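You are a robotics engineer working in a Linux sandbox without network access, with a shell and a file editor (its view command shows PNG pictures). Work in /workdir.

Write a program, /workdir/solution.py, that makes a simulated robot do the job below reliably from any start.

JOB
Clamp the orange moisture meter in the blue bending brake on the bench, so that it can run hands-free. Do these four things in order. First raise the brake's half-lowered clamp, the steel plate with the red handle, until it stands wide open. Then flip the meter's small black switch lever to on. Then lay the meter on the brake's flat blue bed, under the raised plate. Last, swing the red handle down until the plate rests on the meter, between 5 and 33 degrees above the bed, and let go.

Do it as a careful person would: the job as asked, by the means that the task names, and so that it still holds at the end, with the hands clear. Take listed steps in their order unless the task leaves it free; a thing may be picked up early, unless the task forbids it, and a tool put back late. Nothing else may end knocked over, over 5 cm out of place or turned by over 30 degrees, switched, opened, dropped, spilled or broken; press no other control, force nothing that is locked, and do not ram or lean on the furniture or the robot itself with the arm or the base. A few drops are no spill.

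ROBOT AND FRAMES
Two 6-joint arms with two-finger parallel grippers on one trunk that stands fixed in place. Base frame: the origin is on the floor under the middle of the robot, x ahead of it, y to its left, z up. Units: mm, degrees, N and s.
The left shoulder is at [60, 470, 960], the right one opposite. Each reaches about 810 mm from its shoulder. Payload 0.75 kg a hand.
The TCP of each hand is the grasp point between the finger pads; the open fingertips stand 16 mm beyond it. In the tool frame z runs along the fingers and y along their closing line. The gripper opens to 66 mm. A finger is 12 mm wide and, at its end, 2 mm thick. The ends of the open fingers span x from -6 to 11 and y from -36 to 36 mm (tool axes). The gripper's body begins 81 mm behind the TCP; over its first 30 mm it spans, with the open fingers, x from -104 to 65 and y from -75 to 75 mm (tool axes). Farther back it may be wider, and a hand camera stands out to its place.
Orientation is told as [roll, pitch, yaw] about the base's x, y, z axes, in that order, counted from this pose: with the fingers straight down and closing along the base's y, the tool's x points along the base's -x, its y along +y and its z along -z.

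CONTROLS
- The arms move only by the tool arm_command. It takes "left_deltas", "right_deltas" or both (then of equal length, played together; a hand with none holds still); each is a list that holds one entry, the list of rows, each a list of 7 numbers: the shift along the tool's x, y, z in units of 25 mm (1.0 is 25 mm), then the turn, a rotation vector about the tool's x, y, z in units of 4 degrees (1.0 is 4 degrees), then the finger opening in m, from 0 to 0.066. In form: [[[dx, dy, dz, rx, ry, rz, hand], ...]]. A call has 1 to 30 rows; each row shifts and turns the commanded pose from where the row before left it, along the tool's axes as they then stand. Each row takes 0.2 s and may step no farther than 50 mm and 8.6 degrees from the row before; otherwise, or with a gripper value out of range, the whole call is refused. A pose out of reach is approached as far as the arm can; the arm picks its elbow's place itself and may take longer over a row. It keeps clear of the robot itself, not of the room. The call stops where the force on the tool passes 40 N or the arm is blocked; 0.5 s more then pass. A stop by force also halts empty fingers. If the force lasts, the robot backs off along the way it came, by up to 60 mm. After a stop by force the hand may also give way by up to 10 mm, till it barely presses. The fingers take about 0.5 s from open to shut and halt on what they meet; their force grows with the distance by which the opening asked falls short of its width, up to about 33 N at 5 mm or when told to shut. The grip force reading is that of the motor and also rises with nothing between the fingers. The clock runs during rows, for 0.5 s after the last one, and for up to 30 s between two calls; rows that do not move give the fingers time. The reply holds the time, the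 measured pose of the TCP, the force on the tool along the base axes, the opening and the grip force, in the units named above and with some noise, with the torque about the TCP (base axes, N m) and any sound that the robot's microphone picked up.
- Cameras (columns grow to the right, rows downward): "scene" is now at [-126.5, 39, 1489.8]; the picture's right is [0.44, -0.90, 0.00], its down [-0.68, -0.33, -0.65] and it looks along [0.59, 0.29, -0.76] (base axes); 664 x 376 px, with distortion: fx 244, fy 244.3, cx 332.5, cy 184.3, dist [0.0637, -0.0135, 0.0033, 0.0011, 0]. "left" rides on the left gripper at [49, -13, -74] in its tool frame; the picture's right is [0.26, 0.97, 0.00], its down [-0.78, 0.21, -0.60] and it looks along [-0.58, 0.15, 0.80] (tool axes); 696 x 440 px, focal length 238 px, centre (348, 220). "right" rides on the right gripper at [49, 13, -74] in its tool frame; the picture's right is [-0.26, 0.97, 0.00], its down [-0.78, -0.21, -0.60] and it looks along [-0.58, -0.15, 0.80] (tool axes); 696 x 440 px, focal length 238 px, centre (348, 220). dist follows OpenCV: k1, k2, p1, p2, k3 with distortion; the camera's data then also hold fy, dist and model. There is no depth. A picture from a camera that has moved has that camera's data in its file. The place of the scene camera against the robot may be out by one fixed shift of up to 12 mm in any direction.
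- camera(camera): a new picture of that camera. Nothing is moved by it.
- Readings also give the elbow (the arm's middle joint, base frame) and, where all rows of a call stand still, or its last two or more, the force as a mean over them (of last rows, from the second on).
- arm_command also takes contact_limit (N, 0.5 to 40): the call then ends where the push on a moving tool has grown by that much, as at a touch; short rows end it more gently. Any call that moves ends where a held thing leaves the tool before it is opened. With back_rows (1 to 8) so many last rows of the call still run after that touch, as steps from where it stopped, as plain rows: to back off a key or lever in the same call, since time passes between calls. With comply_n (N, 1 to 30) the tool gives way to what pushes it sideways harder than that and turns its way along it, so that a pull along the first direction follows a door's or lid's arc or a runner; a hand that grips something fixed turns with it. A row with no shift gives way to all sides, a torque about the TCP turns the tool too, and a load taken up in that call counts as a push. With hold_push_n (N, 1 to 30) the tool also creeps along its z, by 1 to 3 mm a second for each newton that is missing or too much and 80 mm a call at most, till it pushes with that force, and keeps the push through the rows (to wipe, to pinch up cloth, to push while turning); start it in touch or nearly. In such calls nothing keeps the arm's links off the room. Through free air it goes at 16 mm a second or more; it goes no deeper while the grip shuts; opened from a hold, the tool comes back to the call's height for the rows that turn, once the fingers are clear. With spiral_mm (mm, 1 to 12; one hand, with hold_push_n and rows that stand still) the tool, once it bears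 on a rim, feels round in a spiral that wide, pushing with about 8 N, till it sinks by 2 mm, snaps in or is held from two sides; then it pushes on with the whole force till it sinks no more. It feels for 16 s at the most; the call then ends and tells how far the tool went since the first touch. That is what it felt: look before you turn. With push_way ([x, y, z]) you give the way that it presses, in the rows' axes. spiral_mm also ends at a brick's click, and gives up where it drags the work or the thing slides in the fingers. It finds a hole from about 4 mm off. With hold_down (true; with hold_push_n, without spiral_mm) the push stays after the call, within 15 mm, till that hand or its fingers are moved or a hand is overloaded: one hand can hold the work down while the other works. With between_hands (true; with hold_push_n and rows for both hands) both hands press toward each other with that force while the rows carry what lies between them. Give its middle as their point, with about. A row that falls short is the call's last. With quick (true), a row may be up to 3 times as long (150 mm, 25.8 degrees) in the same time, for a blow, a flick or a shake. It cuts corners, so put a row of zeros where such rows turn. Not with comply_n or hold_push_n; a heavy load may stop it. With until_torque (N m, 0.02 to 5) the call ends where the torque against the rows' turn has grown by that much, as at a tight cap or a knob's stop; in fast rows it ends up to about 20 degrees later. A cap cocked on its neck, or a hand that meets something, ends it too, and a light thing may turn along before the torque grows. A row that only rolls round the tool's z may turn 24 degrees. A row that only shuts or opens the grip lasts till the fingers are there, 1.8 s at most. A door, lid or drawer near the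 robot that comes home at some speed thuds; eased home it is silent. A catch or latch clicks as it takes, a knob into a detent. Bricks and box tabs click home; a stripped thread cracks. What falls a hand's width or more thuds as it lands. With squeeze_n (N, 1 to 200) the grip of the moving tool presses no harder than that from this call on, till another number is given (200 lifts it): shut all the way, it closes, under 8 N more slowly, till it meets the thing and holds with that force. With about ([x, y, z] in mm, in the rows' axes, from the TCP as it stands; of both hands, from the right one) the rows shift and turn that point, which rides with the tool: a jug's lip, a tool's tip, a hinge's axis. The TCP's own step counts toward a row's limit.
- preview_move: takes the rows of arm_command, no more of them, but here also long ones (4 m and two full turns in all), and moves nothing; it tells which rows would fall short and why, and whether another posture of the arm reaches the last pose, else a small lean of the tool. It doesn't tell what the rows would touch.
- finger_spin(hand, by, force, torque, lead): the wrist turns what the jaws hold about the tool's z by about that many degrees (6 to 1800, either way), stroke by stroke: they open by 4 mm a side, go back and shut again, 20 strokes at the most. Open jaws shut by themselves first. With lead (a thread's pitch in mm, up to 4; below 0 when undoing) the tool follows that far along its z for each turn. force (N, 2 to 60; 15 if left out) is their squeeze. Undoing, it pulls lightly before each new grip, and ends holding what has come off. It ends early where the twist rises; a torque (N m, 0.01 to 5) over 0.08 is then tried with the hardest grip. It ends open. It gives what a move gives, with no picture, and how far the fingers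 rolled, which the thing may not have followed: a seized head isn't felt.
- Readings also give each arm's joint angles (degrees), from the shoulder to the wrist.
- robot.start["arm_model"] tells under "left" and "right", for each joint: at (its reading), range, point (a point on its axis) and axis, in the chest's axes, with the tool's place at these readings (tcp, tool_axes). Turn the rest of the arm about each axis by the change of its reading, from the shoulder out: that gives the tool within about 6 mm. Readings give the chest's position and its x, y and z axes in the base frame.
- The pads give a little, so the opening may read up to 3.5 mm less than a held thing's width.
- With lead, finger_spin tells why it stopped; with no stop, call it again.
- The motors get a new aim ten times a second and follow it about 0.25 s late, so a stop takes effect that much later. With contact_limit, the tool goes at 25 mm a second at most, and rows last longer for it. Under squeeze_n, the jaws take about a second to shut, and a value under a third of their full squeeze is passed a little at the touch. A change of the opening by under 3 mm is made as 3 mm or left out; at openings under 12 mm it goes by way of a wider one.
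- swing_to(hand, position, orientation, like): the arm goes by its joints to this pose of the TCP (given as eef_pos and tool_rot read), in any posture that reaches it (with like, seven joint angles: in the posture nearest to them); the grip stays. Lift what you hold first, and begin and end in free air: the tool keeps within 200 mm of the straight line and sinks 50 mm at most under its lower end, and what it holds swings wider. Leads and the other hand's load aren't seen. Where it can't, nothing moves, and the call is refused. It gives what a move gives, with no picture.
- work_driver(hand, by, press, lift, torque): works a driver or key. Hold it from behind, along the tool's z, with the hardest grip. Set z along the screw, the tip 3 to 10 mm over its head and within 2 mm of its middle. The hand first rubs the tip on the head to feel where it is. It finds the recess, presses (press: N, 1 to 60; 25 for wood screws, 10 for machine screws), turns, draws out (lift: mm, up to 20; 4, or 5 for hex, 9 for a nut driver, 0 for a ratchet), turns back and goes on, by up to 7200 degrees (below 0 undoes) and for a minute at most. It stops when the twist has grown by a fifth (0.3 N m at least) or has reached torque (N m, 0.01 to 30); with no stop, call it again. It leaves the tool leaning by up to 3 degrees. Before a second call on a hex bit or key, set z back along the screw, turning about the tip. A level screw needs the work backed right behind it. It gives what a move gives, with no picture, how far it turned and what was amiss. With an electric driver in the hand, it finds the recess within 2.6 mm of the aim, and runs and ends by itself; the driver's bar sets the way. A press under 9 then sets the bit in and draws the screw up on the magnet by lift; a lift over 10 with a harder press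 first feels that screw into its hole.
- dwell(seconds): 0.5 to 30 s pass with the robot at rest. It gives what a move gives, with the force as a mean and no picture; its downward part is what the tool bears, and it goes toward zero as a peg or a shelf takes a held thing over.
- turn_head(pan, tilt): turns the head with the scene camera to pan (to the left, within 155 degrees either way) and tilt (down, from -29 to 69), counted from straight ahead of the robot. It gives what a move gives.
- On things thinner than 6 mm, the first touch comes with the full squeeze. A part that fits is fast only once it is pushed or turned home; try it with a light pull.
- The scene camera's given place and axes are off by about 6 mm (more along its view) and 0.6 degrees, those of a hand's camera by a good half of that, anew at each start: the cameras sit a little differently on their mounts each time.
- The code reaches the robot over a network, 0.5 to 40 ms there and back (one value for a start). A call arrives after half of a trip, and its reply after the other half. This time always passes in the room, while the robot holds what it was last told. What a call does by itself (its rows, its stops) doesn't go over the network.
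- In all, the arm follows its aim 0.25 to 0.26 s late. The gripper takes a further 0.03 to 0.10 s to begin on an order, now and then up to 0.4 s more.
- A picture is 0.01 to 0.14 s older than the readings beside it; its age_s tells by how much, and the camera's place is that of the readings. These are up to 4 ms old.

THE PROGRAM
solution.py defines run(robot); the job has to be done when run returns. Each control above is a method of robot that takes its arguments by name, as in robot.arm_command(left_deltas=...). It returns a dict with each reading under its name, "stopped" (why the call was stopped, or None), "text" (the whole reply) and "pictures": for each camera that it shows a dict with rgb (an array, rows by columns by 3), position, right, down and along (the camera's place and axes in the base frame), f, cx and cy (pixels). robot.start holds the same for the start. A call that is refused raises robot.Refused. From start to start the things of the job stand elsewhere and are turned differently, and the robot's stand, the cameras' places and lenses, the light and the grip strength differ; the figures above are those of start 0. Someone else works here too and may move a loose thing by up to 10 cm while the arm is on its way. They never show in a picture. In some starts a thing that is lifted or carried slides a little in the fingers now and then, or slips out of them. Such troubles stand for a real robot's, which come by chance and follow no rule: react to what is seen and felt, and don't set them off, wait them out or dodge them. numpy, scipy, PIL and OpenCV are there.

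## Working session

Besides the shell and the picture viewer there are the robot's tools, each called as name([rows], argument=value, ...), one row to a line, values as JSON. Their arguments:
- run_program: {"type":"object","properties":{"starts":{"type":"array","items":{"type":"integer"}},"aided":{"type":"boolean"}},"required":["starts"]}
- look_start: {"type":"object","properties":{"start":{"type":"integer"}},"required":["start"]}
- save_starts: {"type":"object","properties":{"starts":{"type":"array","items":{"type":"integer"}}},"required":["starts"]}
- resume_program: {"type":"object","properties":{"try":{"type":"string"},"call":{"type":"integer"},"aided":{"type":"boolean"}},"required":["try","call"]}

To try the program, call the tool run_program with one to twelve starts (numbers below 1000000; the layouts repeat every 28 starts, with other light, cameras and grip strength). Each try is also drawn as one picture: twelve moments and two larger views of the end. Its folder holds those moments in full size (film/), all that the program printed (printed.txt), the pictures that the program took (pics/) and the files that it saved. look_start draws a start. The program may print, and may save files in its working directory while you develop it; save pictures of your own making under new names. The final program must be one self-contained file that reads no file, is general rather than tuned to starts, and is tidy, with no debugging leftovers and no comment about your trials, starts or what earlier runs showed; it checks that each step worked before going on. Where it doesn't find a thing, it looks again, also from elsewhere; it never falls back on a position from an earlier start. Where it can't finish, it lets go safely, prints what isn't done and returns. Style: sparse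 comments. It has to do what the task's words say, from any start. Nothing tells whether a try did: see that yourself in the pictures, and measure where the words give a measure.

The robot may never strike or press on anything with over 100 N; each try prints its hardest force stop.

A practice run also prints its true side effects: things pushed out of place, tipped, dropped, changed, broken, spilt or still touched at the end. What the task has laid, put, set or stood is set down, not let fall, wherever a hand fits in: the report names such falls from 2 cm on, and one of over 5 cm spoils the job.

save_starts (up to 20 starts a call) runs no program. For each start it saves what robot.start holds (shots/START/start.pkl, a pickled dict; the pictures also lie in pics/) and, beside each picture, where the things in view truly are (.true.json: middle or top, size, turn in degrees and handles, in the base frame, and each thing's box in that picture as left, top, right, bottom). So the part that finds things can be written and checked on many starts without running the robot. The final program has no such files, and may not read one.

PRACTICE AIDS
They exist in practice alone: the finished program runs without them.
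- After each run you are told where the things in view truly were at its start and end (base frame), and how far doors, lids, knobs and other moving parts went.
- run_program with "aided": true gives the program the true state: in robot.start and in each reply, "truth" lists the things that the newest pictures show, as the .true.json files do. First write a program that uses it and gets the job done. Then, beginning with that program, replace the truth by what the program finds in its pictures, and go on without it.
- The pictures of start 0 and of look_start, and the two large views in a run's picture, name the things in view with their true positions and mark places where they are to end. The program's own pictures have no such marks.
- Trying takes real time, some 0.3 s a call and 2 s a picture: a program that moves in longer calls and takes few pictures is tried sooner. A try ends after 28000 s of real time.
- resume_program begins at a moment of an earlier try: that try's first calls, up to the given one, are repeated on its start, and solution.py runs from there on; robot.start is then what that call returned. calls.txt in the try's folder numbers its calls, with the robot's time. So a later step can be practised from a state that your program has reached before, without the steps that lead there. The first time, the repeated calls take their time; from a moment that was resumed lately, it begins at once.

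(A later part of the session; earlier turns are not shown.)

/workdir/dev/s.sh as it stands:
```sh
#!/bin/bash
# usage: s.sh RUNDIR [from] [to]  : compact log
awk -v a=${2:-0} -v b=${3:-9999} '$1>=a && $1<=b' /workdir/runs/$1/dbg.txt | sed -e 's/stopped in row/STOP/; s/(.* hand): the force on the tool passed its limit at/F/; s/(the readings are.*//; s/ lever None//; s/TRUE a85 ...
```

```bash
cd /workdir && ls && wc -l src/*.py solution.py && cat dev/_shim.py | head -60 && cat dev/_held.py
```

```text
dev
pics
runs
shots
solution.py
src
start0
summ.py
   159 src/a_geo.py
    74 src/b_kin.py
   191 src/c_arm.py
   183 src/d_see.py
   129 src/e_find.py
   186 src/f_sight.py
   262 src/g_plan.py
   426 src/h_job.py
  1700 solution.py
  3310 total

_init=Job.__init__
def init(self,robot):
    robot.start['arm_model']={'left': {'at': [-0.11, -19.21, 0.0, 90.82, 0.03, 108.89, -0.21], 'range': [[-175.0, 175.0], [-104.0, 70.0], [0.0, 0.0], [2.0, 178.0], [-175.0, 175.0], [-105.0, 126.0], [-175.0, 175.0]], 'point': [[60.0, 470.0, -48.0], [60.0, 470.0, 0.0], [60.0, 470.0, 0.0], [17.5, 469.9, 302.9], [207.3, 470.3, 366.0], [302.2, 470.5, 397.5], [301.3, 470.4, 292.8]], 'axis': [[0.0, 0.0, -1.0], [-0.002, 1.0, 0.0], [0.0, 0.0, 0.0], [-0.002, 1.0, 0.0], [-0.9489, -0.0019, -0.3154], [-0.0019, 1.0, -0.0004], [0.0088, 0.0005, 1.0]], 'slides': [False, False, False, False, False, False, False], 'tcp': [300.5, 470.4, 197.8], 'tool_axes': [[-1.0, 0.0011, 0.008], [0.0011, 1.0, -0.0005], [-0.008, -0.0005, -1.0]]}, 'right': {'at': [-0.07, -19.29, 0.0, 90.77, 0.07, 108.94, 0.14], 'range': [[-175.0, 175.0], [-104.0, 70.0], [0.0, 0.0], [2.0, 178.0], [-175.0, 175.0], [-105.0, 126.0], [-175.0, 175.0]], 'point': [[60.0, -470.0, -48.1], [60.0, -470.0, 0.0], [60.0, -470.0, 0.0], [17.1, -469.9, 302.8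], [206.8, -470.2, 366.3], [301.6, -470.3, 398.1], [300.8, -470.2, 293.4]], 'axis': [[0.0, 0.0, 1.0], [0.0013, 1.0, 0.0], [0.0, 0.0, 0.0], [0.0013, 1.0, 0.0], [0.9482, -0.0012, 0.3176], [0.0009, 1.0, 0.0011], [-0.0074, 0.0011, -1.0]], 'slides': [False, False, False, False, False, False, False], 'tcp': [300.2, -470.1, 198.4], 'tool_axes': [[-1.0, 0.0042, 0.0066], [0.0042, 1.0, 0.0011], [-0.0066, 0.0011, -1.0]]}}
    robot.start['pictures']={s:robot.camera(camera=s)['pictures'][s] for s in SIDES}
    _init(self,robot)
    for s,a in {'left': [24.79, -45.84, 110.04, 0.2, 100.07, -0.27], 'right': [51.69, 21.38, 91.73, 43.88, 35.51, 115.49]}.items(): self.rig.arms[s].aim=np.array(a)
Job.__init__=init

_do=Job.do
def do(self):
    vars(self.sight).update({'brake':np.array([[0.9999798017570805, -0.006355790892568775, 0.0, 565.7726293441859], [0.006355790892568775, 0.9999798017570805, 0.0, 224.86679582256707], [0.0, 0.0, 1.0, 861.0103403437471], [0.0, 0.0, 0.0, 1.0]]),'angle':85.2686528808893,'meter':np.array([[0.9997336834256536, 0.02285750606217893, 0.003177521171362008, 338.8890652815184], [-0.022851766494051958, 0.9613305005683234, 0.2744475641086284, 33.98990008133238], [0.003218538842131271, -0.27444708614535496, 0.9615968167137658, 889.718555402232], [0.0, 0.0, 0.0, 1.0]]),'lit':True,'looked_from':{'left':np.array([43.0, 5.0, 108.6, 17.3, 48.6, 123.3]),'right':np.array([51.6, 24.2, 91.2, 44.0, 36.0, 115.0])},'scene_error':np.array([0.0, 0.0, -5.500771884543544, 0.0, 0.0, 0.0]),'mounts':{'left':(0.9683552827759054,np.array([[0.2613574985469803, -0.7740665158975792, -0.5766396508387612, 46.469221326825156], [0.9652295024449138, 0.21263916893959395, 0.15204141357743017, -16.422787077666534], [0.004926008851947928, -0.5963267667972502, 0.8027266792862491, -67.85709218781588],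 [0.0, 0.0, 0.0, 1.0]]),),'right':(0.9461934848649693,np.array([[-0.25982700800978625, -0.7769217948013435, -0.5734827379017975, 49.778545659996716], [0.9656551626160489, -0.20893345209751207, -0.15445685322312183, 16.066184263568484], [0.00018116747731997435, -0.5939186285656274, 0.8045250958304967, -79.14982381474859], [0.0, 0.0, 0.0, 1.0]]),)}})
    for s,(a,b) in {'left':(np.array([-2.8397233437526097, -5.376990280950622, 1.2490505743617177]),np.array([[0.9974380909413293, -0.012393143618356466, 0.07045328048128913], [0.014150077669444306, 0.9995998436918568, -0.024493423467766694], [-0.07012153764193176, 0.02542759293518301, 0.9972143237420165]]),),'right':(np.array([-3.890434319712938, -12.950175536588453, 2.8840284379188006]),np.array([[0.9991417959330312, -0.033590910750472644, -0.024234734054075634], [0.03346180192221839, 0.999423665517908, -0.005713546610127721], [0.0244126899754255, 0.004897705350634269, 0.9996899684654559]]),)}.items(): self.rig.arms[s].shift,self.rig.arms[s].twist=a,b
    self.holder=arm=self.rig.arms['right'];arm.grip=0;self.held=np.array([[-0.007057888810259383, 0.5091834550946742, 0.8606290694970705, -12.40630423660923], [0.99997211528135, 0.005694101705251527, 0.004831755945107747, -0.3844282116423301], [-0.0024402592659081043, 0.8606391730938243, -0.5092094449939961, 54.73472087117045], [0.0, 0.0, 0.0, 1.0]]);self.grasp=grasp_pose(*[-36.0, 44.0, 1.0]);self.raised=True
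    self.sight.meter=arm.pose@self.held;goal=self.sight.brake@flat_pose(*[-50.0, -146.0, 100.0, -25.0]);self.find_brake=lambda:None
    try: self.convey(goal);self.set_down(goal);self.sight.look(arm)
    except Trouble as t: print('T',t)
    self.park();_do(self)
Job.do=do
```

```bash
cd /workdir && cat src/h_job.py
```

```text
# ---------------------------------------------------------------- the job

PARKED = np.array([25.0, -45.0, 110.0, 0.0, 100.0, 0.0])
HANDLE_GAP = 44.0
WIDE_OPEN = CLAMP_OPEN - 4
HEAD_VIEWS = ((15, 45), (-10, 45), (40, 45), (15, 25), (-35, 30), (60, 30))


def hover(tool):
    """The pose before a grasp, with the fingertips just above the case."""
    return shifted(backed(tool, 26), UP * 26 * (1 + tool[2, 2]))


class Job:
    def __init__(self, robot):
        self.rig = Rig(robot)
        self.arms = list(self.rig.arms.values())
        self.sight = Sight(self.rig)
        self.plan = Planner(self.rig, self.sight)
        self.holder = self.grasp = self.held = None
        self.raised = False
        for arm in self.arms:
            self.sight.calibrate(arm, robot.start["pictures"][arm.side])

    # ---- getting about and finding things

    def travel(self, arm, goal):
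        """Go through free air to a tool pose or to joint angles."""
        for _ in range(6):
            q = arm.solve(goal)[0] if goal.ndim == 2 else goal
            if not arm.follow(self.plan.arm_route(arm, q), 36.0):
                return
        raise Trouble(f"the {arm.side} arm is held up on its way")

    def park(self, *busy):
        for arm in self.arms:
            if arm not in busy and np.abs(arm.q - PARKED).max() > 8:
                self.travel(arm, PARKED)

    @staticmethod
    def withdraw(arm):
        arm.straight(backed(arm.pose, 55))
        arm.set_grip(OPEN)

    def free_hands(self):
        """Let go of everything, the meter only where it lies, and take the arms out of the way."""
        for arm in self.arms:
            if arm.grip < OPEN and arm is not self.holder:
                self.withdraw(arm)
        self.park(self.holder)
        if self.held is not None:
            self.set_down(self.sight.beneath(self.sight.meter))
        elif self.holder:
            self.let_go()
        self.park()

    def find_brake(self):
        if self.sight.find_brake(self.sight.scene_view()):
            return
        for pan, tilt in HEAD_VIEWS:
            self.rig.call("turn_head", pan=pan, tilt=tilt)
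            if self.sight.find_brake(self.sight.scene_view()):
                return
        raise Trouble("the brake is not to be seen")

    def find_meter(self):
        sight = self.sight
        if sight.survey().meter_clear:
            return
        self.park()
        if sight.survey().meter_clear:
            return
        for arm, tool in self.plan.lookouts():
            self.park(arm)
            self.travel(arm, tool)
            if sight.look(arm).meter_clear:
                return
        raise Trouble("the meter is not to be seen")

    # ---- the clamp

    def handle(self, angle):
        return self.sight.brake @ handle_pose(angle)

    def take_handle(self):
        sight = self.sight
        arm = max(self.arms, key=lambda arm: arm.solve(self.handle(np.linspace(10, 90, 9)))[1].min())
        self.park()
        self.travel(arm, backed(self.handle(sight.angle), 90))
        for back in (45, 28):
            fit = sight.look_at_clamp(arm, 2)
            if not fit.clamp_clear:
                raise Trouble("the hand's camera doesn't show the clamp")
            if fit.meter_gone and sight.on_bed(sight.meter) and sight.angle > WIDE_OPEN:
                raise Trouble("the meter is no longer on the bed")
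            arm.straight(backed(self.handle(sight.angle), back), within=3)
        arm.set_grip(HANDLE_GAP)
        arm.straight(self.handle(sight.angle), pace=10, within=3.5)
        return arm

    def turn_clamp(self, arm, stop):
        """Turn the clamp by its handle till it meets what stops it near this angle; tells where it then stands."""
        def turned():
            _, y, z = apply(inverse(self.sight.brake @ clamp_frame(0)), arm.pose[:3, 3])
            return np.degrees(np.arctan2(z, -y))

        aim = angle = self.sight.angle
        offset, way, jams = angle - turned(), np.sign(stop - angle), 0
        while jams < 2 and way * (aim - angle) < 24 and way * (angle - stop) < 7:
            target = aim + way * max(way * (stop - aim), 2.5)
            halted = arm.trace(self.handle(np.linspace(aim, target, 30)), 8, False, self.handle(aim))
            gain = way * (turned() + offset - angle)
            angle += way * gain
            aim = angle if halted else target
            if way * (angle - stop) > -2 and (halted or gain < 1.1):
                break
            jams += bool(halted) and gain < 1.5
        return np.clip(angle - 2 * way, 0, CLAMP_OPEN)

    def swing(self, stop):
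        """Take the handle, turn the clamp to a stop and let go. Gives what the hand's and the scene camera then show."""
        arm = self.take_handle()
        try:
            if 8 < arm.set_grip(0) < 19:
                self.sight.angle = self.turn_clamp(arm, stop)
        finally:
            arm.relax(0.8)
            arm.set_grip(HANDLE_GAP)
        self.withdraw(arm)
        near = self.sight.look_at_clamp(arm, 5)
        self.park()
        far = self.sight.survey()
        if not near.clamp_clear and not far.clamp_clear:
            raise Trouble("the clamp is not to be seen")
        return near, far

    def raise_clamp(self):
        for _ in range(4):
            if self.sight.angle > WIDE_OPEN:
                break
            self.swing(CLAMP_OPEN)
        self.raised = self.sight.angle > WIDE_OPEN - 4
        if not self.raised:
            raise Trouble("the clamp doesn't stand wide open")

    def resting_angle(self):
        """The angle at which the plate meets the meter's case."""
        top = np.stack(np.meshgrid(np.linspace(-22, 22, 9), np.linspace(-59, 59, 25), [28.0]), -1).reshape(-1, 3)
        angles = np.arange(40, 0, -0.25)
        points = apply(inverse(self.sight.brake @ clamp_frame(angles)) @ self.sight.meter, top)
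        return angles[np.argmax(CLAMP_PLATE.distance(points).min(1) < 1.5)]

    def lower_clamp(self):
        resting = self.resting_angle()
        for _ in range(3):
            fits = self.swing(resting)
            if any(fit.meter_gone for fit in fits) or self.sight.angle < resting - 4:
                raise Trouble("the meter is not under the plate")
            if self.sight.angle < resting + 3:
                return
        raise Trouble("the plate doesn't come down on the meter")

    # ---- the meter

    def confirm(self, arm, expected):
        """Look at the meter and make sure that it lies about where it was planned for."""
        fit = self.sight.look(arm)
        distance, angle = gap(self.sight.meter, expected)
        if not fit.meter_clear or distance > 14 or angle > 9:
            raise Trouble("the meter isn't where it was")

    def straddle(self, arm, grasp):
        """Bring the open fingers down on both sides of the case; tells whether they got there."""
        sight, expected = self.sight, self.sight.meter

        def aside():
            return abs((inverse(sight.meter) @ arm.pose)[0, 3])

        self.travel(arm, backed(expected @ grasp, VIEW_BACK))
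        self.confirm(arm, expected)
        for allowed in np.linspace(2.2, 3.6, 6):
            arm.straight(backed(hover(sight.meter @ grasp), 20))
            arm.straight(hover(sight.meter @ grasp), within=2)
            self.confirm(arm, expected)
            goal = sight.meter @ grasp
            if aside() > allowed:
                arm.straight(hover(goal), within=2)
            if aside() > allowed:
                continue
            arm.press(goal, 7)
            short = gap(arm.pose, goal)[0]
            if short > 3.5 and (short < 10 or aside() < 2.5):
                arm.straight(goal, pace=7, within=3)
            if gap(arm.pose, goal)[0] < 7:
                return True
        arm.straight(backed(goal, VIEW_BACK))
        return False

    def take(self, arm, grasp):
        self.park(arm)
        if not self.straddle(arm, grasp):
            raise Trouble("the fingers don't get down round the meter")
        self.holder, self.grasp = arm, grasp
        if not 49 < arm.set_grip(0) < 60:
            raise Trouble("the meter isn't in the fingers")
        self.held = inverse(arm.pose) @ self.sight.meter
        self.held[1, 3] = 0.0
        if not self.watch() and not self.watch():
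            self.held = None
            raise Trouble("the meter doesn't sit right in the fingers")

    def watch(self):
        """Find how the meter sits in the hand; tells whether the picture showed that."""
        arm = self.holder
        if arm.reading("opening") < 45:
            self.held = None
            raise Trouble("the meter slipped out of the fingers")
        seen = self.sight.look(arm, self.held).meter_clear
        if seen:
            self.held = inverse(arm.pose) @ self.sight.meter
        self.sight.meter = arm.pose @ self.held
        return seen

    def let_go(self):
        arm = self.holder
        arm.relax()
        arm.set_grip(OPEN)
        tool, self.holder, self.held = arm.pose, None, None
        self.sight.meter = self.sight.beneath(self.sight.meter)
        arm.straight(hover(tool), pace=10)
        arm.straight(backed(tool, VIEW_BACK))

    def bearing(self):
        """The hand's pose on a level meter, and by how much the meter hangs down from that level."""
        level = pose(inverse(self.held)[:3, 3], self.grasp[:3, :3])
        return level, -apply(level @ self.held, [(x, y, 0) for x in (-22, 22) for y in (-58, 58)])[:, 2].min()

    def convey(self, goal, path=None):
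        """Bring the held meter to just above a goal, in stages with a look after each."""
        arm = self.holder
        for _ in range(30):
            if path is None:
                path = self.plan.meter_route(arm, self.grasp, goal)
                if path is None:
                    raise Trouble("there is no free way for the meter")
            level, droop = self.bearing()
            stage, path = shifted(path[:7] @ level, UP * droop), path[7:]
            halted = arm.trace(np.concatenate([line(arm.pose, stage[0])[1:-1], stage]), 11)
            self.watch()
            distance = gap(arm.pose, stage[-1])[0]
            if not len(path) and distance < 14:
                return
            if self.bearing()[0][2, 3] - self.grasp[2, 3] > 12 and self.plan.clear_below(arm, self.grasp):
                self.set_down(self.sight.beneath(self.sight.meter))
                raise Trouble("the meter slid toward the fingertips and was put down")
            if halted or distance > 10:
                path = None
        raise Trouble("the meter doesn't get to its place")

    def level_out(self, goal):
        """Choose the hand's lean that takes out as much of the meter's sag as there is room for at a goal."""
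        level, droop = self.bearing()
        if droop > 5:
            leans = line(level, inverse(self.held))
            room = np.minimum.accumulate(self.plan.ease(self.holder, goal @ leans))
            self.grasp = leans[max((room > LEAST).sum() - 1, 0)]

    def set_down(self, goal):
        arm = self.holder
        self.level_out(goal)
        arm.straight(shifted(goal @ self.bearing()[0], 6 * UP), pace=7, within=3)
        self.watch()
        depth = 2.0
        for _ in range(4):
            halted = arm.press(shifted(goal @ self.bearing()[0], -depth * UP), 5)
            self.watch()
            height = self.sight.meter[2, 3] - goal[2, 3]
            if height < 3:
                break
            depth += 0 if halted else height
        self.let_go()

    def carry(self, arm, grasp, goal):
        origin, path = self.sight.meter, self.plan.meter_route(arm, grasp, goal)
        if path is None:
            return False
        self.take(arm, grasp)
        try:
            self.convey(goal, path if gap(self.sight.meter, origin)[0] < 6 else None)
        except Trouble as trouble:
            if self.held is None:
                raise
            print(f"Putting the meter back: {trouble}.")
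            goal = origin
            self.convey(goal)
        self.set_down(goal)
        if not self.sight.look(arm).meter_clear:
            raise Trouble("the meter doesn't lie where it was put")
        return True

    def close_in(self, arm, touch, expected):
        """Bring a hand from its viewpoint close to a pose on the meter."""
        self.confirm(arm, expected)
        arm.straight(backed(self.sight.meter @ touch, 30), within=2.5)
        self.confirm(arm, expected)

    def tow(self, arm, pinch, goal):
        """Take the meter by its lever and draw it along the bench."""
        sight, expected = self.sight, self.sight.meter
        self.park(arm)
        self.travel(arm, backed(expected @ pinch, VIEW_BACK))
        self.close_in(arm, pinch, expected)
        arm.set_grip(PINCH_GAP)
        arm.straight(sight.meter @ pinch, pace=8, within=2.5)
        try:
            if 3 < arm.set_grip(0) < 18:
                arm.press(shifted(goal @ pinch, 2 * UP), 7)
                sight.meter = sight.lay_flat(arm.pose @ inverse(pinch))
        finally:
            arm.relax()
            arm.set_grip(PINCH_GAP)
        self.withdraw(arm)
        if not sight.look(arm).meter_clear:
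            raise Trouble("the meter doesn't lie where it was drawn")
        return True

    def stroke(self, arm, push, step):
        """Push the lever with the shut fingers, steering their tip along its upper end; tells whether it clicked."""
        meter = self.sight.meter
        aim = start = meter @ STROKE[0] @ push
        arm.set_grip(0)
        arm.straight(start, pace=10, within=2)
        self.rig.heard = ""
        for _ in range(int(90 / step)):
            aside, ahead, above = (inverse(meter @ STROKE[0]) @ arm.pose @ inverse(push))[:3, 3]
            if "click" in self.rig.heard or ahead > 46:
                break
            before, aim = aim, shifted(aim, meter[:3, :3] @ np.clip([-0.6 * aside, step, -0.6 * above], -step, step))
            if arm.trace(aim[None], 3 * step, False, before):
                break
        arm.straight(start)
        self.withdraw(arm)
        return "click" in self.rig.heard

    def flip(self, holder, grasp, push):
        """One hand holds the meter on the bench while the other pushes its lever."""
        sight, pusher = self.sight, self.plan.other(holder)
        self.take(holder, grasp)
        if not sight.lit:
            holder.press(shifted(holder.pose, -4 * UP), 14)
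            expected = sight.meter = sight.lay_flat(sight.meter)
            self.travel(pusher, backed(expected @ STROKE[0] @ push, VIEW_BACK))
            for step in (4, 7, 10):
                self.close_in(pusher, STROKE[0] @ push, expected)
                sight.lit = sight.lit or self.stroke(pusher, push, step)
                if sight.lit:
                    break
            self.park(holder)
            self.watch()
        self.let_go()
        if not sight.look(holder).meter_clear:
            raise Trouble("the meter doesn't lie where it was held")
        if not sight.lit:
            self.plan.distrust(push)
        return True

    def laid(self):
        """Whether the meter lies on the bed with its case under the plate and its lever clear of it."""
        if self.sight.meter is None:
            return False
        local = inverse(self.sight.brake) @ self.sight.meter
        lever = np.linalg.norm((apply(local, [(-8, -11, 58), (8, -11, 58)]) - [0, 0, HINGE_Z])[:, 1:], axis=1).min()
        return (self.sight.on_bed(self.sight.meter) and abs(local[0, 3]) < 72 and -160 < local[1, 3] < -120
                and abs(yaw_of(local)) < 75 and lever > 135 and 11 < self.resting_angle() < 28)

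    def work_meter(self):
        """Switch the meter on and lay it on the bed, moving it on the bench where the arms need that."""
        for moves in range(9):
            if self.sight.lit and self.laid():
                return
            options = self.plan.options(self.sight.lit, DETOUR * max(1, moves - 1.5))
            if not any(getattr(self, action)(*arguments) for action, *arguments in options):
                raise Trouble("the meter lies out of reach")
        raise Trouble("the meter isn't switched on and laid on the bed")

    # ---- the whole

    def do(self):
        self.find_brake()
        self.sight.survey()
        troubles = collections.Counter()
        while True:
            try:
                if troubles:
                    self.free_hands()
                self.raise_clamp()
                self.find_meter()
                self.work_meter()
                return self.lower_clamp()
            except Trouble as trouble:
                troubles[str(trouble)] += 1
                if troubles[str(trouble)] > 5 or sum(troubles.values()) > 14:
                    raise
                print(f"Trying again: {trouble}.")

    def give_up(self, trouble):
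        if self.sight.brake is not None:
            try:
                self.free_hands()
            except Trouble as further:
                print(f"The hands are not clear: {further}.")
        steps = {"raising the clamp": self.raised, "switching the meter on": self.sight.lit,
                 "laying the meter on the bed": self.laid(), "lowering the plate onto the meter": False}
        print(f"Stopped because {trouble}. Not done: {', '.join(step for step, done in steps.items() if not done)}.")


def run(robot):
    job = Job(robot)
    try:
        job.do()
    except Trouble as trouble:
        job.give_up(trouble)
    else:
        print(f"Done: the meter is on, and the plate rests on it at {job.sight.angle:.0f} degrees.")
```

resume_program(try="027_start128", call=119, aided=true)

```text
start 128: the program ran to its end; ended at 363 s after 74 calls; force stops 5, the hardest at 40 N; side effects: none; picture: runs/029_start128/film.png
truly, at the start (base frame, mm): flashing brake clamp middle [570.0, 170.0, 1035.0], turned to 35.0 degrees (shut 0.0, open 85.0); moisture meter power switch middle [383.0, 32.0, 904.0], turned to -0.0 degrees (shut 0.0, open 50.0); moisture meter middle [423.0, 24.0, 874.0], turned -102.0 degrees; flashing brake bed top [570.0, 105.0, 960.0], turned 0.0 degrees; emergency light cord middle [565.0, 413.0, 1117.0]; anchors tilt bin middle [487.0, 267.0, 1321.0], turned to -0.0 degrees (shut 0.0, open 42.0); duct fan wheel middle [577.0, 620.0, 960.0], turned to -0.0 degrees (shut 0.0, open 360.0); barb tees tilt bin middle [612.0, 267.0, 1321.0], turned to -0.0 degrees (shut 0.0, open 42.0)
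truly, at the end (base frame, mm): flashing brake clamp middle [570.0, 157.0, 1015.0], turned to 19.0 degrees (shut 0.0, open 85.0); moisture meter power switch middle [512.0, 69.0, 1004.0], turned to 50.0 degrees (shut 0.0, open 50.0); moisture meter middle [524.0, 94.0, 974.0], turned -25.0 degrees; flashing brake bed top [570.0, 105.0, 960.0], turned 0.0 degrees; anchors tilt bin middle [487.0, 267.0, 1321.0], turned to -0.0 degrees (shut 0.0, open 42.0)
truly, parts that move: flashing brake clamp turns from 0 (shut) to 85 (open) degrees: 35 at the start, 19 to 85 on the way, 19 at the end; moisture meter power switch turns from 0 (shut) to 50 (open) degrees: -0 at the start, -0 to 50 on the way, 50 at the end; anchors tilt bin turns from 0 (shut) to 42 (open) degrees: -0 at the start, -0 to -0 on the way, -0 at the end; duct fan wheel turns from 0 (shut) to 360 (open) degrees: -0 at the start, -0 to -0 on the way, -0 at the end; barb tees tilt bin turns from 0 (shut) to 42 (open) degrees: -0 at the start, -0 to -0 on the way, -0 at the end; flashing brake apron lever turns from 0 (shut) to 92 (open) degrees: -0 at the start, -0 to -0 on the way, -0 at the end; clamps tilt bin turns from 0 (shut) to 42 (open) degrees: -0 at the start, -0 to -0 on the way, -0 at the end; flashing strip leg turns from 0 (shut) to 110 (open) degrees: 0 at the start, 0 to 0 on the way, 0 at the end
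T the meter slid toward the fingertips and was put down
Done: the meter is on, and the plate rests on it at 19 degrees.
```

```bash
cd /workdir && dev/s.sh 029_start128 | head -120
```

```text
1 r n 13 t 211.2 at [336.8 -35.1 994.4] F [13 14 -2] o 55.2 
2 LOOK r held [ 1.2 1.8 1.6 -1.1 0.1 -0.1] be 34/0.55 br 348/0.73 me 127/0.74 di 62/0.73 a85.3 (-228.3,-229.4,86.3|-4.3) tcp [ 0.6 -40.5 38.5] t59 ON TRUE (-227.5,-226.5,62.0|-4.0) tilt17 sw25
2 == set_down (-228.3,-229.4,0.0|-4.3)
3 r n 30 t 218.8 at [339.2 -40.5 938.1] F [2 1 4] o 55.2 
4 r n 19 t 223.2 at [339.5 -46.1 906.2] F [0 2 5] o 55.2 
5 LOOK r held [-1.2 -1.5 -1.7 0.2 0.3 -0.2] be 82/0.76 br 154/0.53 me 124/0.61 di 60/0.76 a85.3 (-226.3,-231.5,3.2|-4.8) tcp [ 0.4 -41.5 38.4] t62 ON TRUE (-225.6,-231.5,-1.0|-5.0) tilt3 sw25
6 r n 3 t 224.6 at [337.1 -47.2 899.9] F [2 3 7] o 55.2 
7 LOOK r held [-0.1 -0.1 -0.2 0. -0.1 0.1] be 83/0.81 br 140/0.54 me 125/0.61 di 61/0.79 a85.3 (-227.8,-229.7,-0.1|-4.2) tcp [ 0.3 -41.1 38.8] t60 ON TRUE (-227.5,-229.5,0.0|-4.0) tilt0 sw25
7 == let_go
8 r n 1 t 225.5 at [336.9 -47. 900.1] F [2 3 3] o 55.2 
9 r n 5 t 227.9 at [337.5 -47.1 900. ] F [0 0 2] o 66.0 
10 r n 9 t 230.2 at [335. -68.9 926.9] F [10 11 -7] o 66.0 
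11 r n 8 t 232.4 at [ 333.7 -111.8 937.6] F [10 11 -7] o 66.0 
12 r n 26 t 238.1 at [ 196.8 -415.9 1154. ] F [ 3 2 -7] o 66.0 
13 SURVEY True be 62/0.70 br 233/0.77 cl 100/0.78 me 32/0.68 di 13/0.79 a85.4 (-226.5,-230.3,0.0|-3.7) TRUE (-227.5,-229.5,0.0|-4.0) tilt0 sw25
13 == find_meter
14 SURVEY True be 62/0.70 br 233/0.77 cl 100/0.78 me 32/0.68 di 13/0.80 a85.3 (-226.2,-230.3,0.0|-3.8) TRUE (-227.5,-229.5,0.0|-4.0) tilt0 sw25
14 == carry right g-10 t55 c+1 (-50.0,-146.0,100.0|-25.0)
14 == take right g-10 t55 c+1
15 r n 23 t 250.1 at [337.1 -77.1 923.6] F [2 1 6] o 66.0 
16 LOOK r [ 0.9 -0.3 -0.4 0.3 0.1 0.1] be 86/0.82 br 114/0.58 me 107/0.70 di 52/0.87 a85.3 (-227.4,-229.6,0.0|-4.0) tcp [ 2.7 -71.2 62.2] t55 ON TRUE (-227.5,-229.5,0.0|-4.0) tilt0 sw25
17 r n 5 t 251.9 at [337.3 -52.7 916.7] F [ -9 -11 3] o 66.0 
18 r n 4 t 253.2 at [338.1 -38. 906.4] F [ -8 -11 4] o 66.0 
19 LOOK r [-0.2 0.7 0.7 -0.2 0.2 -0. ] be 95/0.79 br 132/0.58 me 136/0.78 di 65/0.93 a85.3 (-227.3,-229.6,0.0|-4.0) tcp [ -0.1 -31.2 46.1] t55 ON TRUE (-227.5,-229.5,0.0|-4.0) tilt0 sw25
20 r n 11 t 256.2 at [339.5 -14.7 880.3] F [ -7 -12 5] o 66.0 
21 r n 5 t 257.9 at [339.8 -13.7 880. ] F [-4 -8 5] o 55.4 
22 LOOK r held [-0.9 -0.6 -0.7 0.3 -0.2 0.1] be 72/0.67 br 80/0.54 me 129/0.72 di 87/0.90 a85.3 (-228.1,-229.7,0.2|-4.3) tcp [ 0.3 -7.9 18.1] t54 ON TRUE (-227.5,-228.5,0.0|-4.0) tilt0 sw25
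23 r n 16 t 261.9 at [330.6 -39.3 936.6] F [12 12 -8] o 55.4 
24 LOOK r held [-1.1 -1.6 -0.3 0. -0.8 -0.4] be 32/0.63 br 217/0.61 me 129/0.74 di 87/0.78 a85.3 (-236.2,-256.6,57.3|-12.4) tcp [ 0.2 -7.8 18. ] t54 ON TRUE (-234.4,-254.4,57.0|-12.0) tilt1 sw25
25 r n 22 t 267.7 at [337.7 -7.7 968.1] F [-13 -12 -1] o 55.4 
26 LOOK r held [ 2.5 3.4 0.5 -0.3 0.4 0.2] be 18/0.44 br 365/0.71 me 129/0.65 di 87/0.80 a85.3 (-228.9,-220.0,89.5|9.4) tcp [ 0.3 -7.9 18.1] t54 ON TRUE (-228.9,-220.4,88.0|10.0) tilt1 sw25
27 r n 30 t 275.1 at [350.5 28.4 999.3] F [-19 -17 -4] o 55.4 
28 r n 2 t 276.0 at [349.4 30.5 999.7] F [-19 -19 -5] o 55.4 
29 LOOK r held [-1.1 -5.2 -2.2 2.5 -0. -0.2] be 56/0.66 br 149/0.75 me 129/0.68 di 88/0.79 a85.3 (-223.7,-190.9,118.7|34.2) tcp [ 0.2 -7.8 18.3] t54 ON TRUE (-222.4,-186.4,119.0|34.0) tilt1 sw25
30 r n 30 t 281.9 at [ 360. 42.9 1005.9] F [-7 -8 -4] o 55.4 STOP 26 F 40 N (the readin stopped in row 26 (right hand)=the force on the tool passed its limit at 40 N 
31 LOOK r held [-0.9 2.1 2.4 -0.3 -0. -0.4] be 61/0.66 br 161/0.73 me 129/0.68 di 88/0.79 a85.3 (-213.2,-172.5,129.1|37.6) tcp [ 0.2 -7.8 18.3] t54 ON TRUE (-211.0,-169.1,127.0|38.0) tilt2 sw25
32 r n 12 t 283.3 at [ 359.4 44.4 1018.8] F [-24 -24 -8] o 55.4 STOP 3 F 40 N (the reading stopped in row 3 (right hand)=the force on the tool passed its limit at 40 N 
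33 LOOK r held [-0. 0.3 0.4 -0. -0.1 -0. ] be 58/0.63 br 175/0.65 cl 6/0.19 me 129/0.70 di 88/0.79 a85.3 (-212.8,-172.3,140.1|37.0) tcp [ 0.3 -7.8 18.3] t54 ON TRUE (-211.0,-170.1,138.0|38.0) tilt1 sw25
34 r n 13 t 286.1 at [ 367.7 45.7 1025.1] F [-12 -12 -3] o 55.4 STOP 6 F 40 N (the reading stopped in row 6 (right hand)=the force on the tool passed its limit at 40 N 
35 LOOK r held [ 0.2 2.2 1.3 -0.5 -0. 0.1] be 57/0.59 br 204/0.60 cl 16/0.47 me 129/0.70 di 88/0.79 a85.3 (-203.8,-169.1,147.2|34.1) tcp [ 0.3 -7.8 18.3] t54 ON TRUE (-202.3,-168.3,145.0|35.0) tilt1 sw25
36 r n 12 t 288.0 at [ 367.7 46.3 1022.7] F [-12 -11 -2] o 55.4 STOP 3 F 40 N (the reading stopped in row 3 (right hand)=the force on the tool passed its limit at 40 N 
37 LOOK r held [ 0.7 -0.8 -1.2 -0. 0.3 -0.1] be 55/0.60 br 187/0.69 cl 9/0.43 me 129/0.69 di 88/0.79 a85.3 (-203.2,-171.5,142.3|32.9) tcp [ 0.3 -7.8 18.3] t54 ON TRUE (-202.4,-170.4,141.0|34.0) tilt1 sw25
38 r n 10 t 291.3 at [ 410.8 52.9 1016. ] F [27 25 0] o 55.4 
39 LOOK r held [ 1.1 1.5 1.6 -0.6 -0.7 0.6] be 55/0.84 br 175/0.66 me 129/0.62 di 88/0.80 a85.3 (-157.4,-161.8,138.3|16.3) tcp [ 0.2 -7.9 18.3] t54 ON TRUE (-157.1,-162.2,135.0|17.0) tilt1 sw25
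40 r n 11 t 294.3 at [ 462.9 62.4 1013.8] F [7 5 3] o 55.4 
41 LOOK r held [-0.1 0.7 -2.2 -1. 0.9 0.1] be 57/0.82 br 151/0.77 cl 16/0.33 me 129/0.75 di 88/0.83 a85.3 (-103.7,-153.1,132.5|-4.8) tcp [ 0.1 -7.8 18.2] t54 ON TRUE (-104.6,-153.5,132.0|-5.0) tilt1 sw25
42 r n 14 t 297.8 at [ 513.8 72.7 1009.1] F [9 8 4] o 55.4 
43 LOOK r held [-1.3 0.4 0.6 -0.5 -0.4 -0.2] be 15/0.39 br 278/0.79 cl 57/0.55 me 127/0.86 di 88/0.78 a85.3 (-51.0,-144.2,130.9|-25.3) tcp [ 0.2 -7.8 17.9] t54 ON TRUE (-50.7,-144.9,129.0|-25.0) tilt1 sw25
43 == set_down (-50.0,-146.0,100.0|-25.0)
44 r n 7 t 300.8 at [511.9 71.7 983.5] F [5 6 4] o 55.4 
45 LOOK r held [0.6 0.1 1.2 0.1 0.4 0.1] be 10/0.65 br 227/0.78 cl 34/0.42 me 129/0.80 di 88/0.78 a85.3 (-51.4,-145.3,105.8|-25.0) tcp [ 0.2 -7.8 17.9] t54 ON TRUE (-51.7,-145.9,103.0|-25.0) tilt1 sw25
46 r n 4 t 302.9 at [515.1 71.9 980.8] F [11 10 7] o 55.4 
47 LOOK r held [-0.2 -0.1 -0.8 -0.1 0. -0.1] be 10/0.75 br 244/0.77 cl 31/0.45 me 128/0.80 di 87/0.78 a85.3 (-48.9,-145.5,101.2|-25.2) tcp [ 0.3 -7.9 17.7] t55 ON TRUE (-48.7,-145.9,100.0|-25.0) tilt1 sw25
47 == let_go
48 r n 1 t 303.9 at [514.7 71.6 979.9] F [-15 -14 -4] o 55.4 
49 r n 5 t 306.4 at [514.5 71.6 979.9] F [-6 -5 -2] o 66.0 
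50 r n 10 t 309.0 at [ 505.8 52.4 1011.3] F [22 22 0] o 66.0 
51 r n 12 t 311.9 at [ 488. 17.5 1022.6] F [19 17 1] o 66.0 
52 LOOK r [ 0.6 -0.2 -0.3 0.2 -0.4 -0. ] be 71/0.77 br 389/0.77 cl 40/0.64 me 109/0.84 di 53/0.79 a85.3 (-48.7,-145.8,100.0|-24.9) tcp [ -1.2 -68.1 61.3] t55 ON TRUE (-48.7,-145.9,100.0|-25.0) tilt0 sw25
52 == lower_clamp
52 == swing 18.25
53 r n 28 t 318.3 at [ 196.8 -418.4 1153.4] F [6 4 8] o 66.0 
54 l n 30 t 325.2 at [ 289.6 237.5 1053.6] F [-8 10 -6] o 66.0 
55 l n 13 t 328.3 at [ 398.2 216.8 1095.6] F [2 0 4] o 66.0 
56 CLOOK l [ 4.6 8.2 1.8 -1.2 -4. 4.5] be 0/0.00 br 256/0.61 cl 191/0.58 me 46/0.51 di 26/0.55 a83.3 TRUE (-48.7,-145.9,100.0|-25.0) tilt0 sw25
57 l n 6 t 330.5 at [ 436.3 230.7 1081.9] F [-1 -2 4] o 66.0 
58 CLOOK l [1. 2.4 3.5 1.9 0.2 0.1] be 0/0.00 br 267/0.57 cl 217/0.60 me 89/0.57 di 31/0.48 a83.7 TRUE (-48.7,-145.9,100.0|-25.0) tilt0 sw25
59 l n 4 t 333.5 at [ 451.3 237.8 1079.2] F [-10 11 -3] o 66.0 
60 l n 5 t 335.2 at [ 451.6 237.5 1079.6] F [-8 10 -2] o 44.0 
61 l n 6 t 337.0 at [ 474.8 249.9 1068.3] F [-12 10 -2] o 44.0 
62 l n 5 t 338.7 at [ 475.2 249.9 1067.9] F [-13 10 0] o 11.4 
63 l n 27 t 344.6 at [ 473.6 156.5 1035.8] F [-19 22 2] o 10.8 
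64 l n 2 t 345.6 at [ 474.1 156.4 1035.6] F [-23 27 1] o 10.8 
65 l n 1 t 346.3 at [ 473.9 156.5 1035.8] F [-12 16 -1] o 10.8 
66 l n 5 t 348.0 at [ 474. 155.7 1036.3] F [-7 12 -1] o 43.8 
67 l n 7 t 349.9 at [ 424.8 137.2 1048.7] F [ 6 -13 -3] o 43.8 
68 l n 5 t 351.7 at [ 424.1 137.6 1049.3] F [ 7 -12 -2] o 66.0 
69 CLOOK l [ 7.6 -0.2 -1.5 -1.6 0.3 -0.2] be 27/0.71 br 378/0.67 cl 272/0.58 me 28/0.60 di 2/0.36 a18.7 TRUE a19.0 TRUE (-48.7,-146.9,100.0|-25.0) tilt0 sw25
70 l n 30 t 358.8 at [ 219. 272.1 1136.4] F [ 5 -11 8] o 66.0 
71 l n 17 t 362.7 at [ 206.9 410.6 1154.7] F [ 5 -5 9] o 66.0 
72 SURVEY False be 62/0.78 br 226/0.74 cl 115/0.65 me 18/0.79 di 3/0.52 a18.7 (-48.7,-145.8,100.0|-24.9) TRUE a19.0 TRUE (-48.7,-146.9,100.0|-25.0) tilt0 sw25
```

View /workdir/runs/029_start128/film.png

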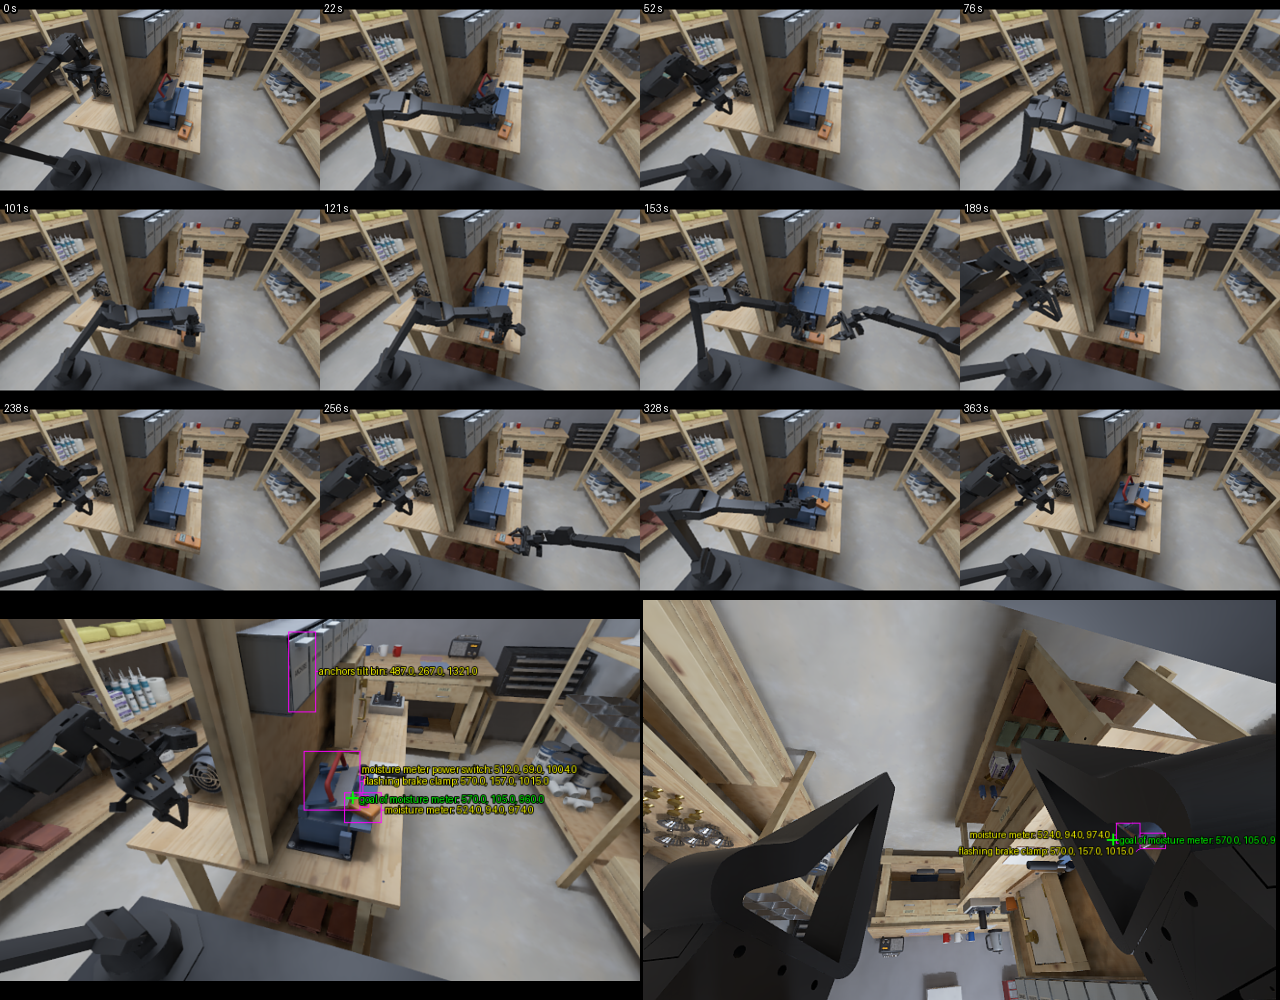

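```bash
cd /workdir && grep -nE '^(2[5-9]|3[0-9]) ' runs/029_start128/printed.txt | cut -c1-420 | head -40; cat dev/s.sh; sed -n 1,200p src/c_arm.py
```

```text
#!/bin/bash
# usage: s.sh RUNDIR [from] [to]  : compact log
awk -v a=${2:-0} -v b=${3:-9999} '$1>=a && $1<=b' /workdir/runs/$1/dbg.txt | sed -e 's/stopped in row/STOP/; s/(.* hand): the force on the tool passed its limit at/F/; s/(the readings are.*//; s/ lever None//; s/TRUE a85.0 //; s/ TRUE sw/ sw/; s/cl 0\/0.00 //; s/  */ /g' | cut -c1-230


# ---------------------------------------------------------------- motion

MM_PER_DEGREE = np.array([9.0, 10.0, 8.0, 3.5, 4.0, 2.0])
# Where each joint comes to rest against its aim, after turning backward and forward, and how that grows with reach.
JOINT_LAG = np.array([[0.18, 2.1, 0.55, -0.2, 0.35, 0.2], [-0.12, -0.1, -0.3, -0.55, -0.05, -0.15]])
LAG_PER_MM = np.array([[0, 0.45, -0.2, 0, 0, 0], [0, 0.14, -0.13, 0, 0, 0]]) / 100
LAG_SHARED = np.array([0.5, 0.3, 0.4, 0.8, 0.8, 0.8])


def route(start, goal, scale, limits, clearance, margin):
    """Shortest path through a random road map that keeps its distance. scale turns states into mm."""
    ends = clearance(np.array([start, goal]))
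    rng = np.random.default_rng(0)

    def leg(a, b):
        return np.linspace(a, b, int(np.linalg.norm((b - a) * scale) / 10) + 2)

    def free(states, margin):
        away = np.linalg.norm((states[:, None] - [start, goal]) * scale, axis=2)
        return clearance(states) >= np.minimum(margin, (ends - 3 + 0.12 * away).min(1))

    if free(leg(start, goal), margin).all():
        return leg(start, goal)
    size = 40 + 0.1 * np.linalg.norm((goal - start) * scale)
    for count, spread, margin in ((200, size, margin), (400, 1.7 * size, margin), (700, 2.4 * size, 0.6 * margin)):
        nodes = start + rng.random((count, 1)) * (goal - start) + rng.normal(size=(count, len(scale))) * spread / scale
        nodes = np.clip(nodes, *limits)
        nodes = np.vstack([start, goal, nodes[free(nodes, margin + 2)]])
        cost = np.linalg.norm((nodes[:, None] - nodes) * scale, axis=2) ** 1.2
        checked = set()
        for _ in range(200):
            before = dijkstra(cost, indices=1, return_predecessors=True)[1]
            if before[0] < 0:
                break
            chain = [0]
            while chain[-1] != 1:
                chain.append(before[chain[-1]])
            legs = list(zip(chain, chain[1:]))
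            for a, b in legs:
                if (a, b) not in checked:
                    if not free(leg(nodes[a], nodes[b]), margin).all():
                        cost[a, b] = cost[b, a] = 0
                        break
                    checked.add((a, b))
            else:
                return np.vstack([leg(nodes[a], nodes[b]) for a, b in legs])
    return None


class Arm:
    """Moves one arm along joint paths, making up for the friction and sag of its joints."""

    def __init__(self, rig, side):
        self.rig, self.side = rig, side
        self.kin = Kinematics(rig.state, side)
        self.aim = self.q
        self.learnt = np.zeros((2, 6))
        self.forward = np.ones(6, bool)
        self.grip = OPEN
        self.shift, self.twist = np.zeros(3), np.eye(3)

    def reading(self, name):
        return self.rig.state[f"{self.side}_{name}"]

    @property
    def q(self):
        return np.delete(self.reading("joint angles"), 2)

    @property
    def read_pose(self):
        axes = Rotation.from_euler("xyz", self.reading("tool_rot"), degrees=True).as_matrix() @ DOWN
        return pose(self.reading("eef_pos"), axes)

    @property
    def pose(self):
        """The tool's pose as corrected by the last look through its camera."""
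        T = self.read_pose
        return pose(T[:3, 3] + self.shift, self.twist @ T[:3, :3])

    def solve(self, T):
        return self.kin.solve(pose(T[..., :3, 3] - self.shift, self.twist.T @ T[..., :3, :3]))

    def spheres(self, q, opening):
        centres, radii = self.kin.spheres(q, opening)
        tcp = self.kin.tool(q)[..., None, :3, 3]
        centres[..., :HAND_SPHERES, :] = tcp + (centres[..., :HAND_SPHERES, :] - tcp) @ self.twist.T
        return centres + self.shift, radii

    def lag(self, q):
        reach = np.linalg.norm((self.kin.links(q)[1] - self.kin.shoulder)[:2])
        lag = JOINT_LAG + LAG_PER_MM * (max(reach, 200) - 450) + self.learnt
        return np.maximum(lag[0], lag[1]), lag[1]

    def send(self, aims, rest=0):
        """Command these joint angles, a row each; tells why the arm stopped short, if it did."""
        poses = self.kin.tool(np.vstack([self.aim, *aims]))
        rows = []
        for step in inverse(poses[:-1]) @ poses[1:]:
            distance, angle = gap(np.eye(4), step)
            parts = line(np.eye(4), step, 24.0) if distance > 48 or angle > 8.2 else [np.eye(4), step]
            for a, b in zip(parts, parts[1:]):
                d = inverse(a) @ b
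                rows.append([*d[:3, 3] / 25, *to_vector(d[:3, :3]) / 4])
        rows = [[*map(float, row), self.grip / 1000] for row in rows + [[0] * 6] * rest]
        for i in range(0, len(rows), 30):
            reply = self.rig.call("arm_command", **{f"{self.side}_deltas": [rows[i:i + 30]]})
            stop = reply["stopped"] or next((key for key in reply if "out of reach" in key), None)
            if stop:
                for arm in self.rig.arms.values() if reply["stopped"] else [self]:
                    arm.aim = arm.q
                return stop
        self.aim = np.vstack([self.aim, *aims])[-1]
        return None

    def follow(self, path, pace, free=True, start=None):
        """Run along a joint path by `pace` mm a row. Only a run through free air teaches the lag."""
        before = self.q
        path = np.vstack([before if start is None else start, path])
        run = np.r_[0, np.cumsum(np.linalg.norm(np.diff(path, axis=0) * MM_PER_DEGREE, axis=1))]
        stations = np.linspace(0, run[-1], int(run[-1] / pace) + 2)
        path = np.stack([np.interp(stations, run, joint) for joint in path.T], 1)
        self.learnt *= np.exp(-run[-1] / 600)
        aims, extreme = [], path[0]
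        for q in path[1:]:
            moves = (np.abs(q - extreme) * MM_PER_DEGREE > 0.7) | ((q > extreme) == self.forward)
            self.forward = np.where(moves, q > extreme, self.forward)
            extreme = np.where(moves, q, extreme)
            aims.append(q - np.where(~self.forward, *self.lag(q)))
        stop = self.send(aims, rest=int(free))
        if free and not stop:
            share = np.where([~self.forward, self.forward], 1.0, LAG_SHARED * (np.abs(self.q - before) > 0.35))
            self.learnt = np.clip(self.learnt + share * np.clip(self.q - path[-1], -1, 1), -1.5, 1.5)
        return stop

    def trace(self, poses, pace, free=True, start=None):
        """Run along tool poses."""
        path, room = self.solve(poses)
        if room.min() < -5.5 or np.abs(np.diff(np.vstack([self.q, path]), axis=0)).max() > 40:
            raise Trouble(f"the {self.side} arm can't reach")
        return self.follow(path, pace, free, None if start is None else self.solve(start)[0])

    def straight(self, goal, pace=14.0, within=np.inf):
        """Move the tool straight through free air, and trim till it is `within` so many mm of the goal.

        At long reach the joints' friction alone can set off the force stop, so it goes on while it gains ground.
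        """
        trims = 0
        for _ in range(14):
            before = gap(self.pose, goal)[0]
            stop = self.trace(line(self.pose, goal)[1:], pace)
            trims += not stop
            if gap(self.pose, goal)[0] > before - 2 if stop else trims > 2 or max(gap(self.pose, goal)) < within:
                break
        return stop

    def press(self, goal, pace):
        """Move the tool straight toward a pose where it may meet something."""
        return self.trace(line(self.pose, goal)[1:], pace, free=False)

    def relax(self, share=1.0):
        """Take the push out of the joints."""
        most, least = self.lag(self.q)
        slack = np.clip(self.q - self.aim, 0.8 * least + 0.2 * most, 0.2 * least + 0.8 * most)
        self.send([self.aim + share * (self.q - slack - self.aim)])

        self.grip = opening
        self.send([], rest=5)
        return self.reading("opening")


class Rig:
    """The robot with its latest readings."""

    def __init__(self, robot):
        self.robot, self.state, self.heard = robot, dict(robot.start), ""
        self.arms = {side: Arm(self, side) for side in SIDES}

    def call(self, name, **arguments):
        try:
            reply = getattr(self.robot, name)(**arguments)
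        except self.robot.Refused as refusal:
            raise Trouble(f"{name} was refused ({refusal})") from refusal
        self.state.update(reply)
        self.heard += str(reply.get("heard", ""))
        return reply

    def picture(self, camera):
        return self.call("camera", camera=camera)["pictures"][camera]
```

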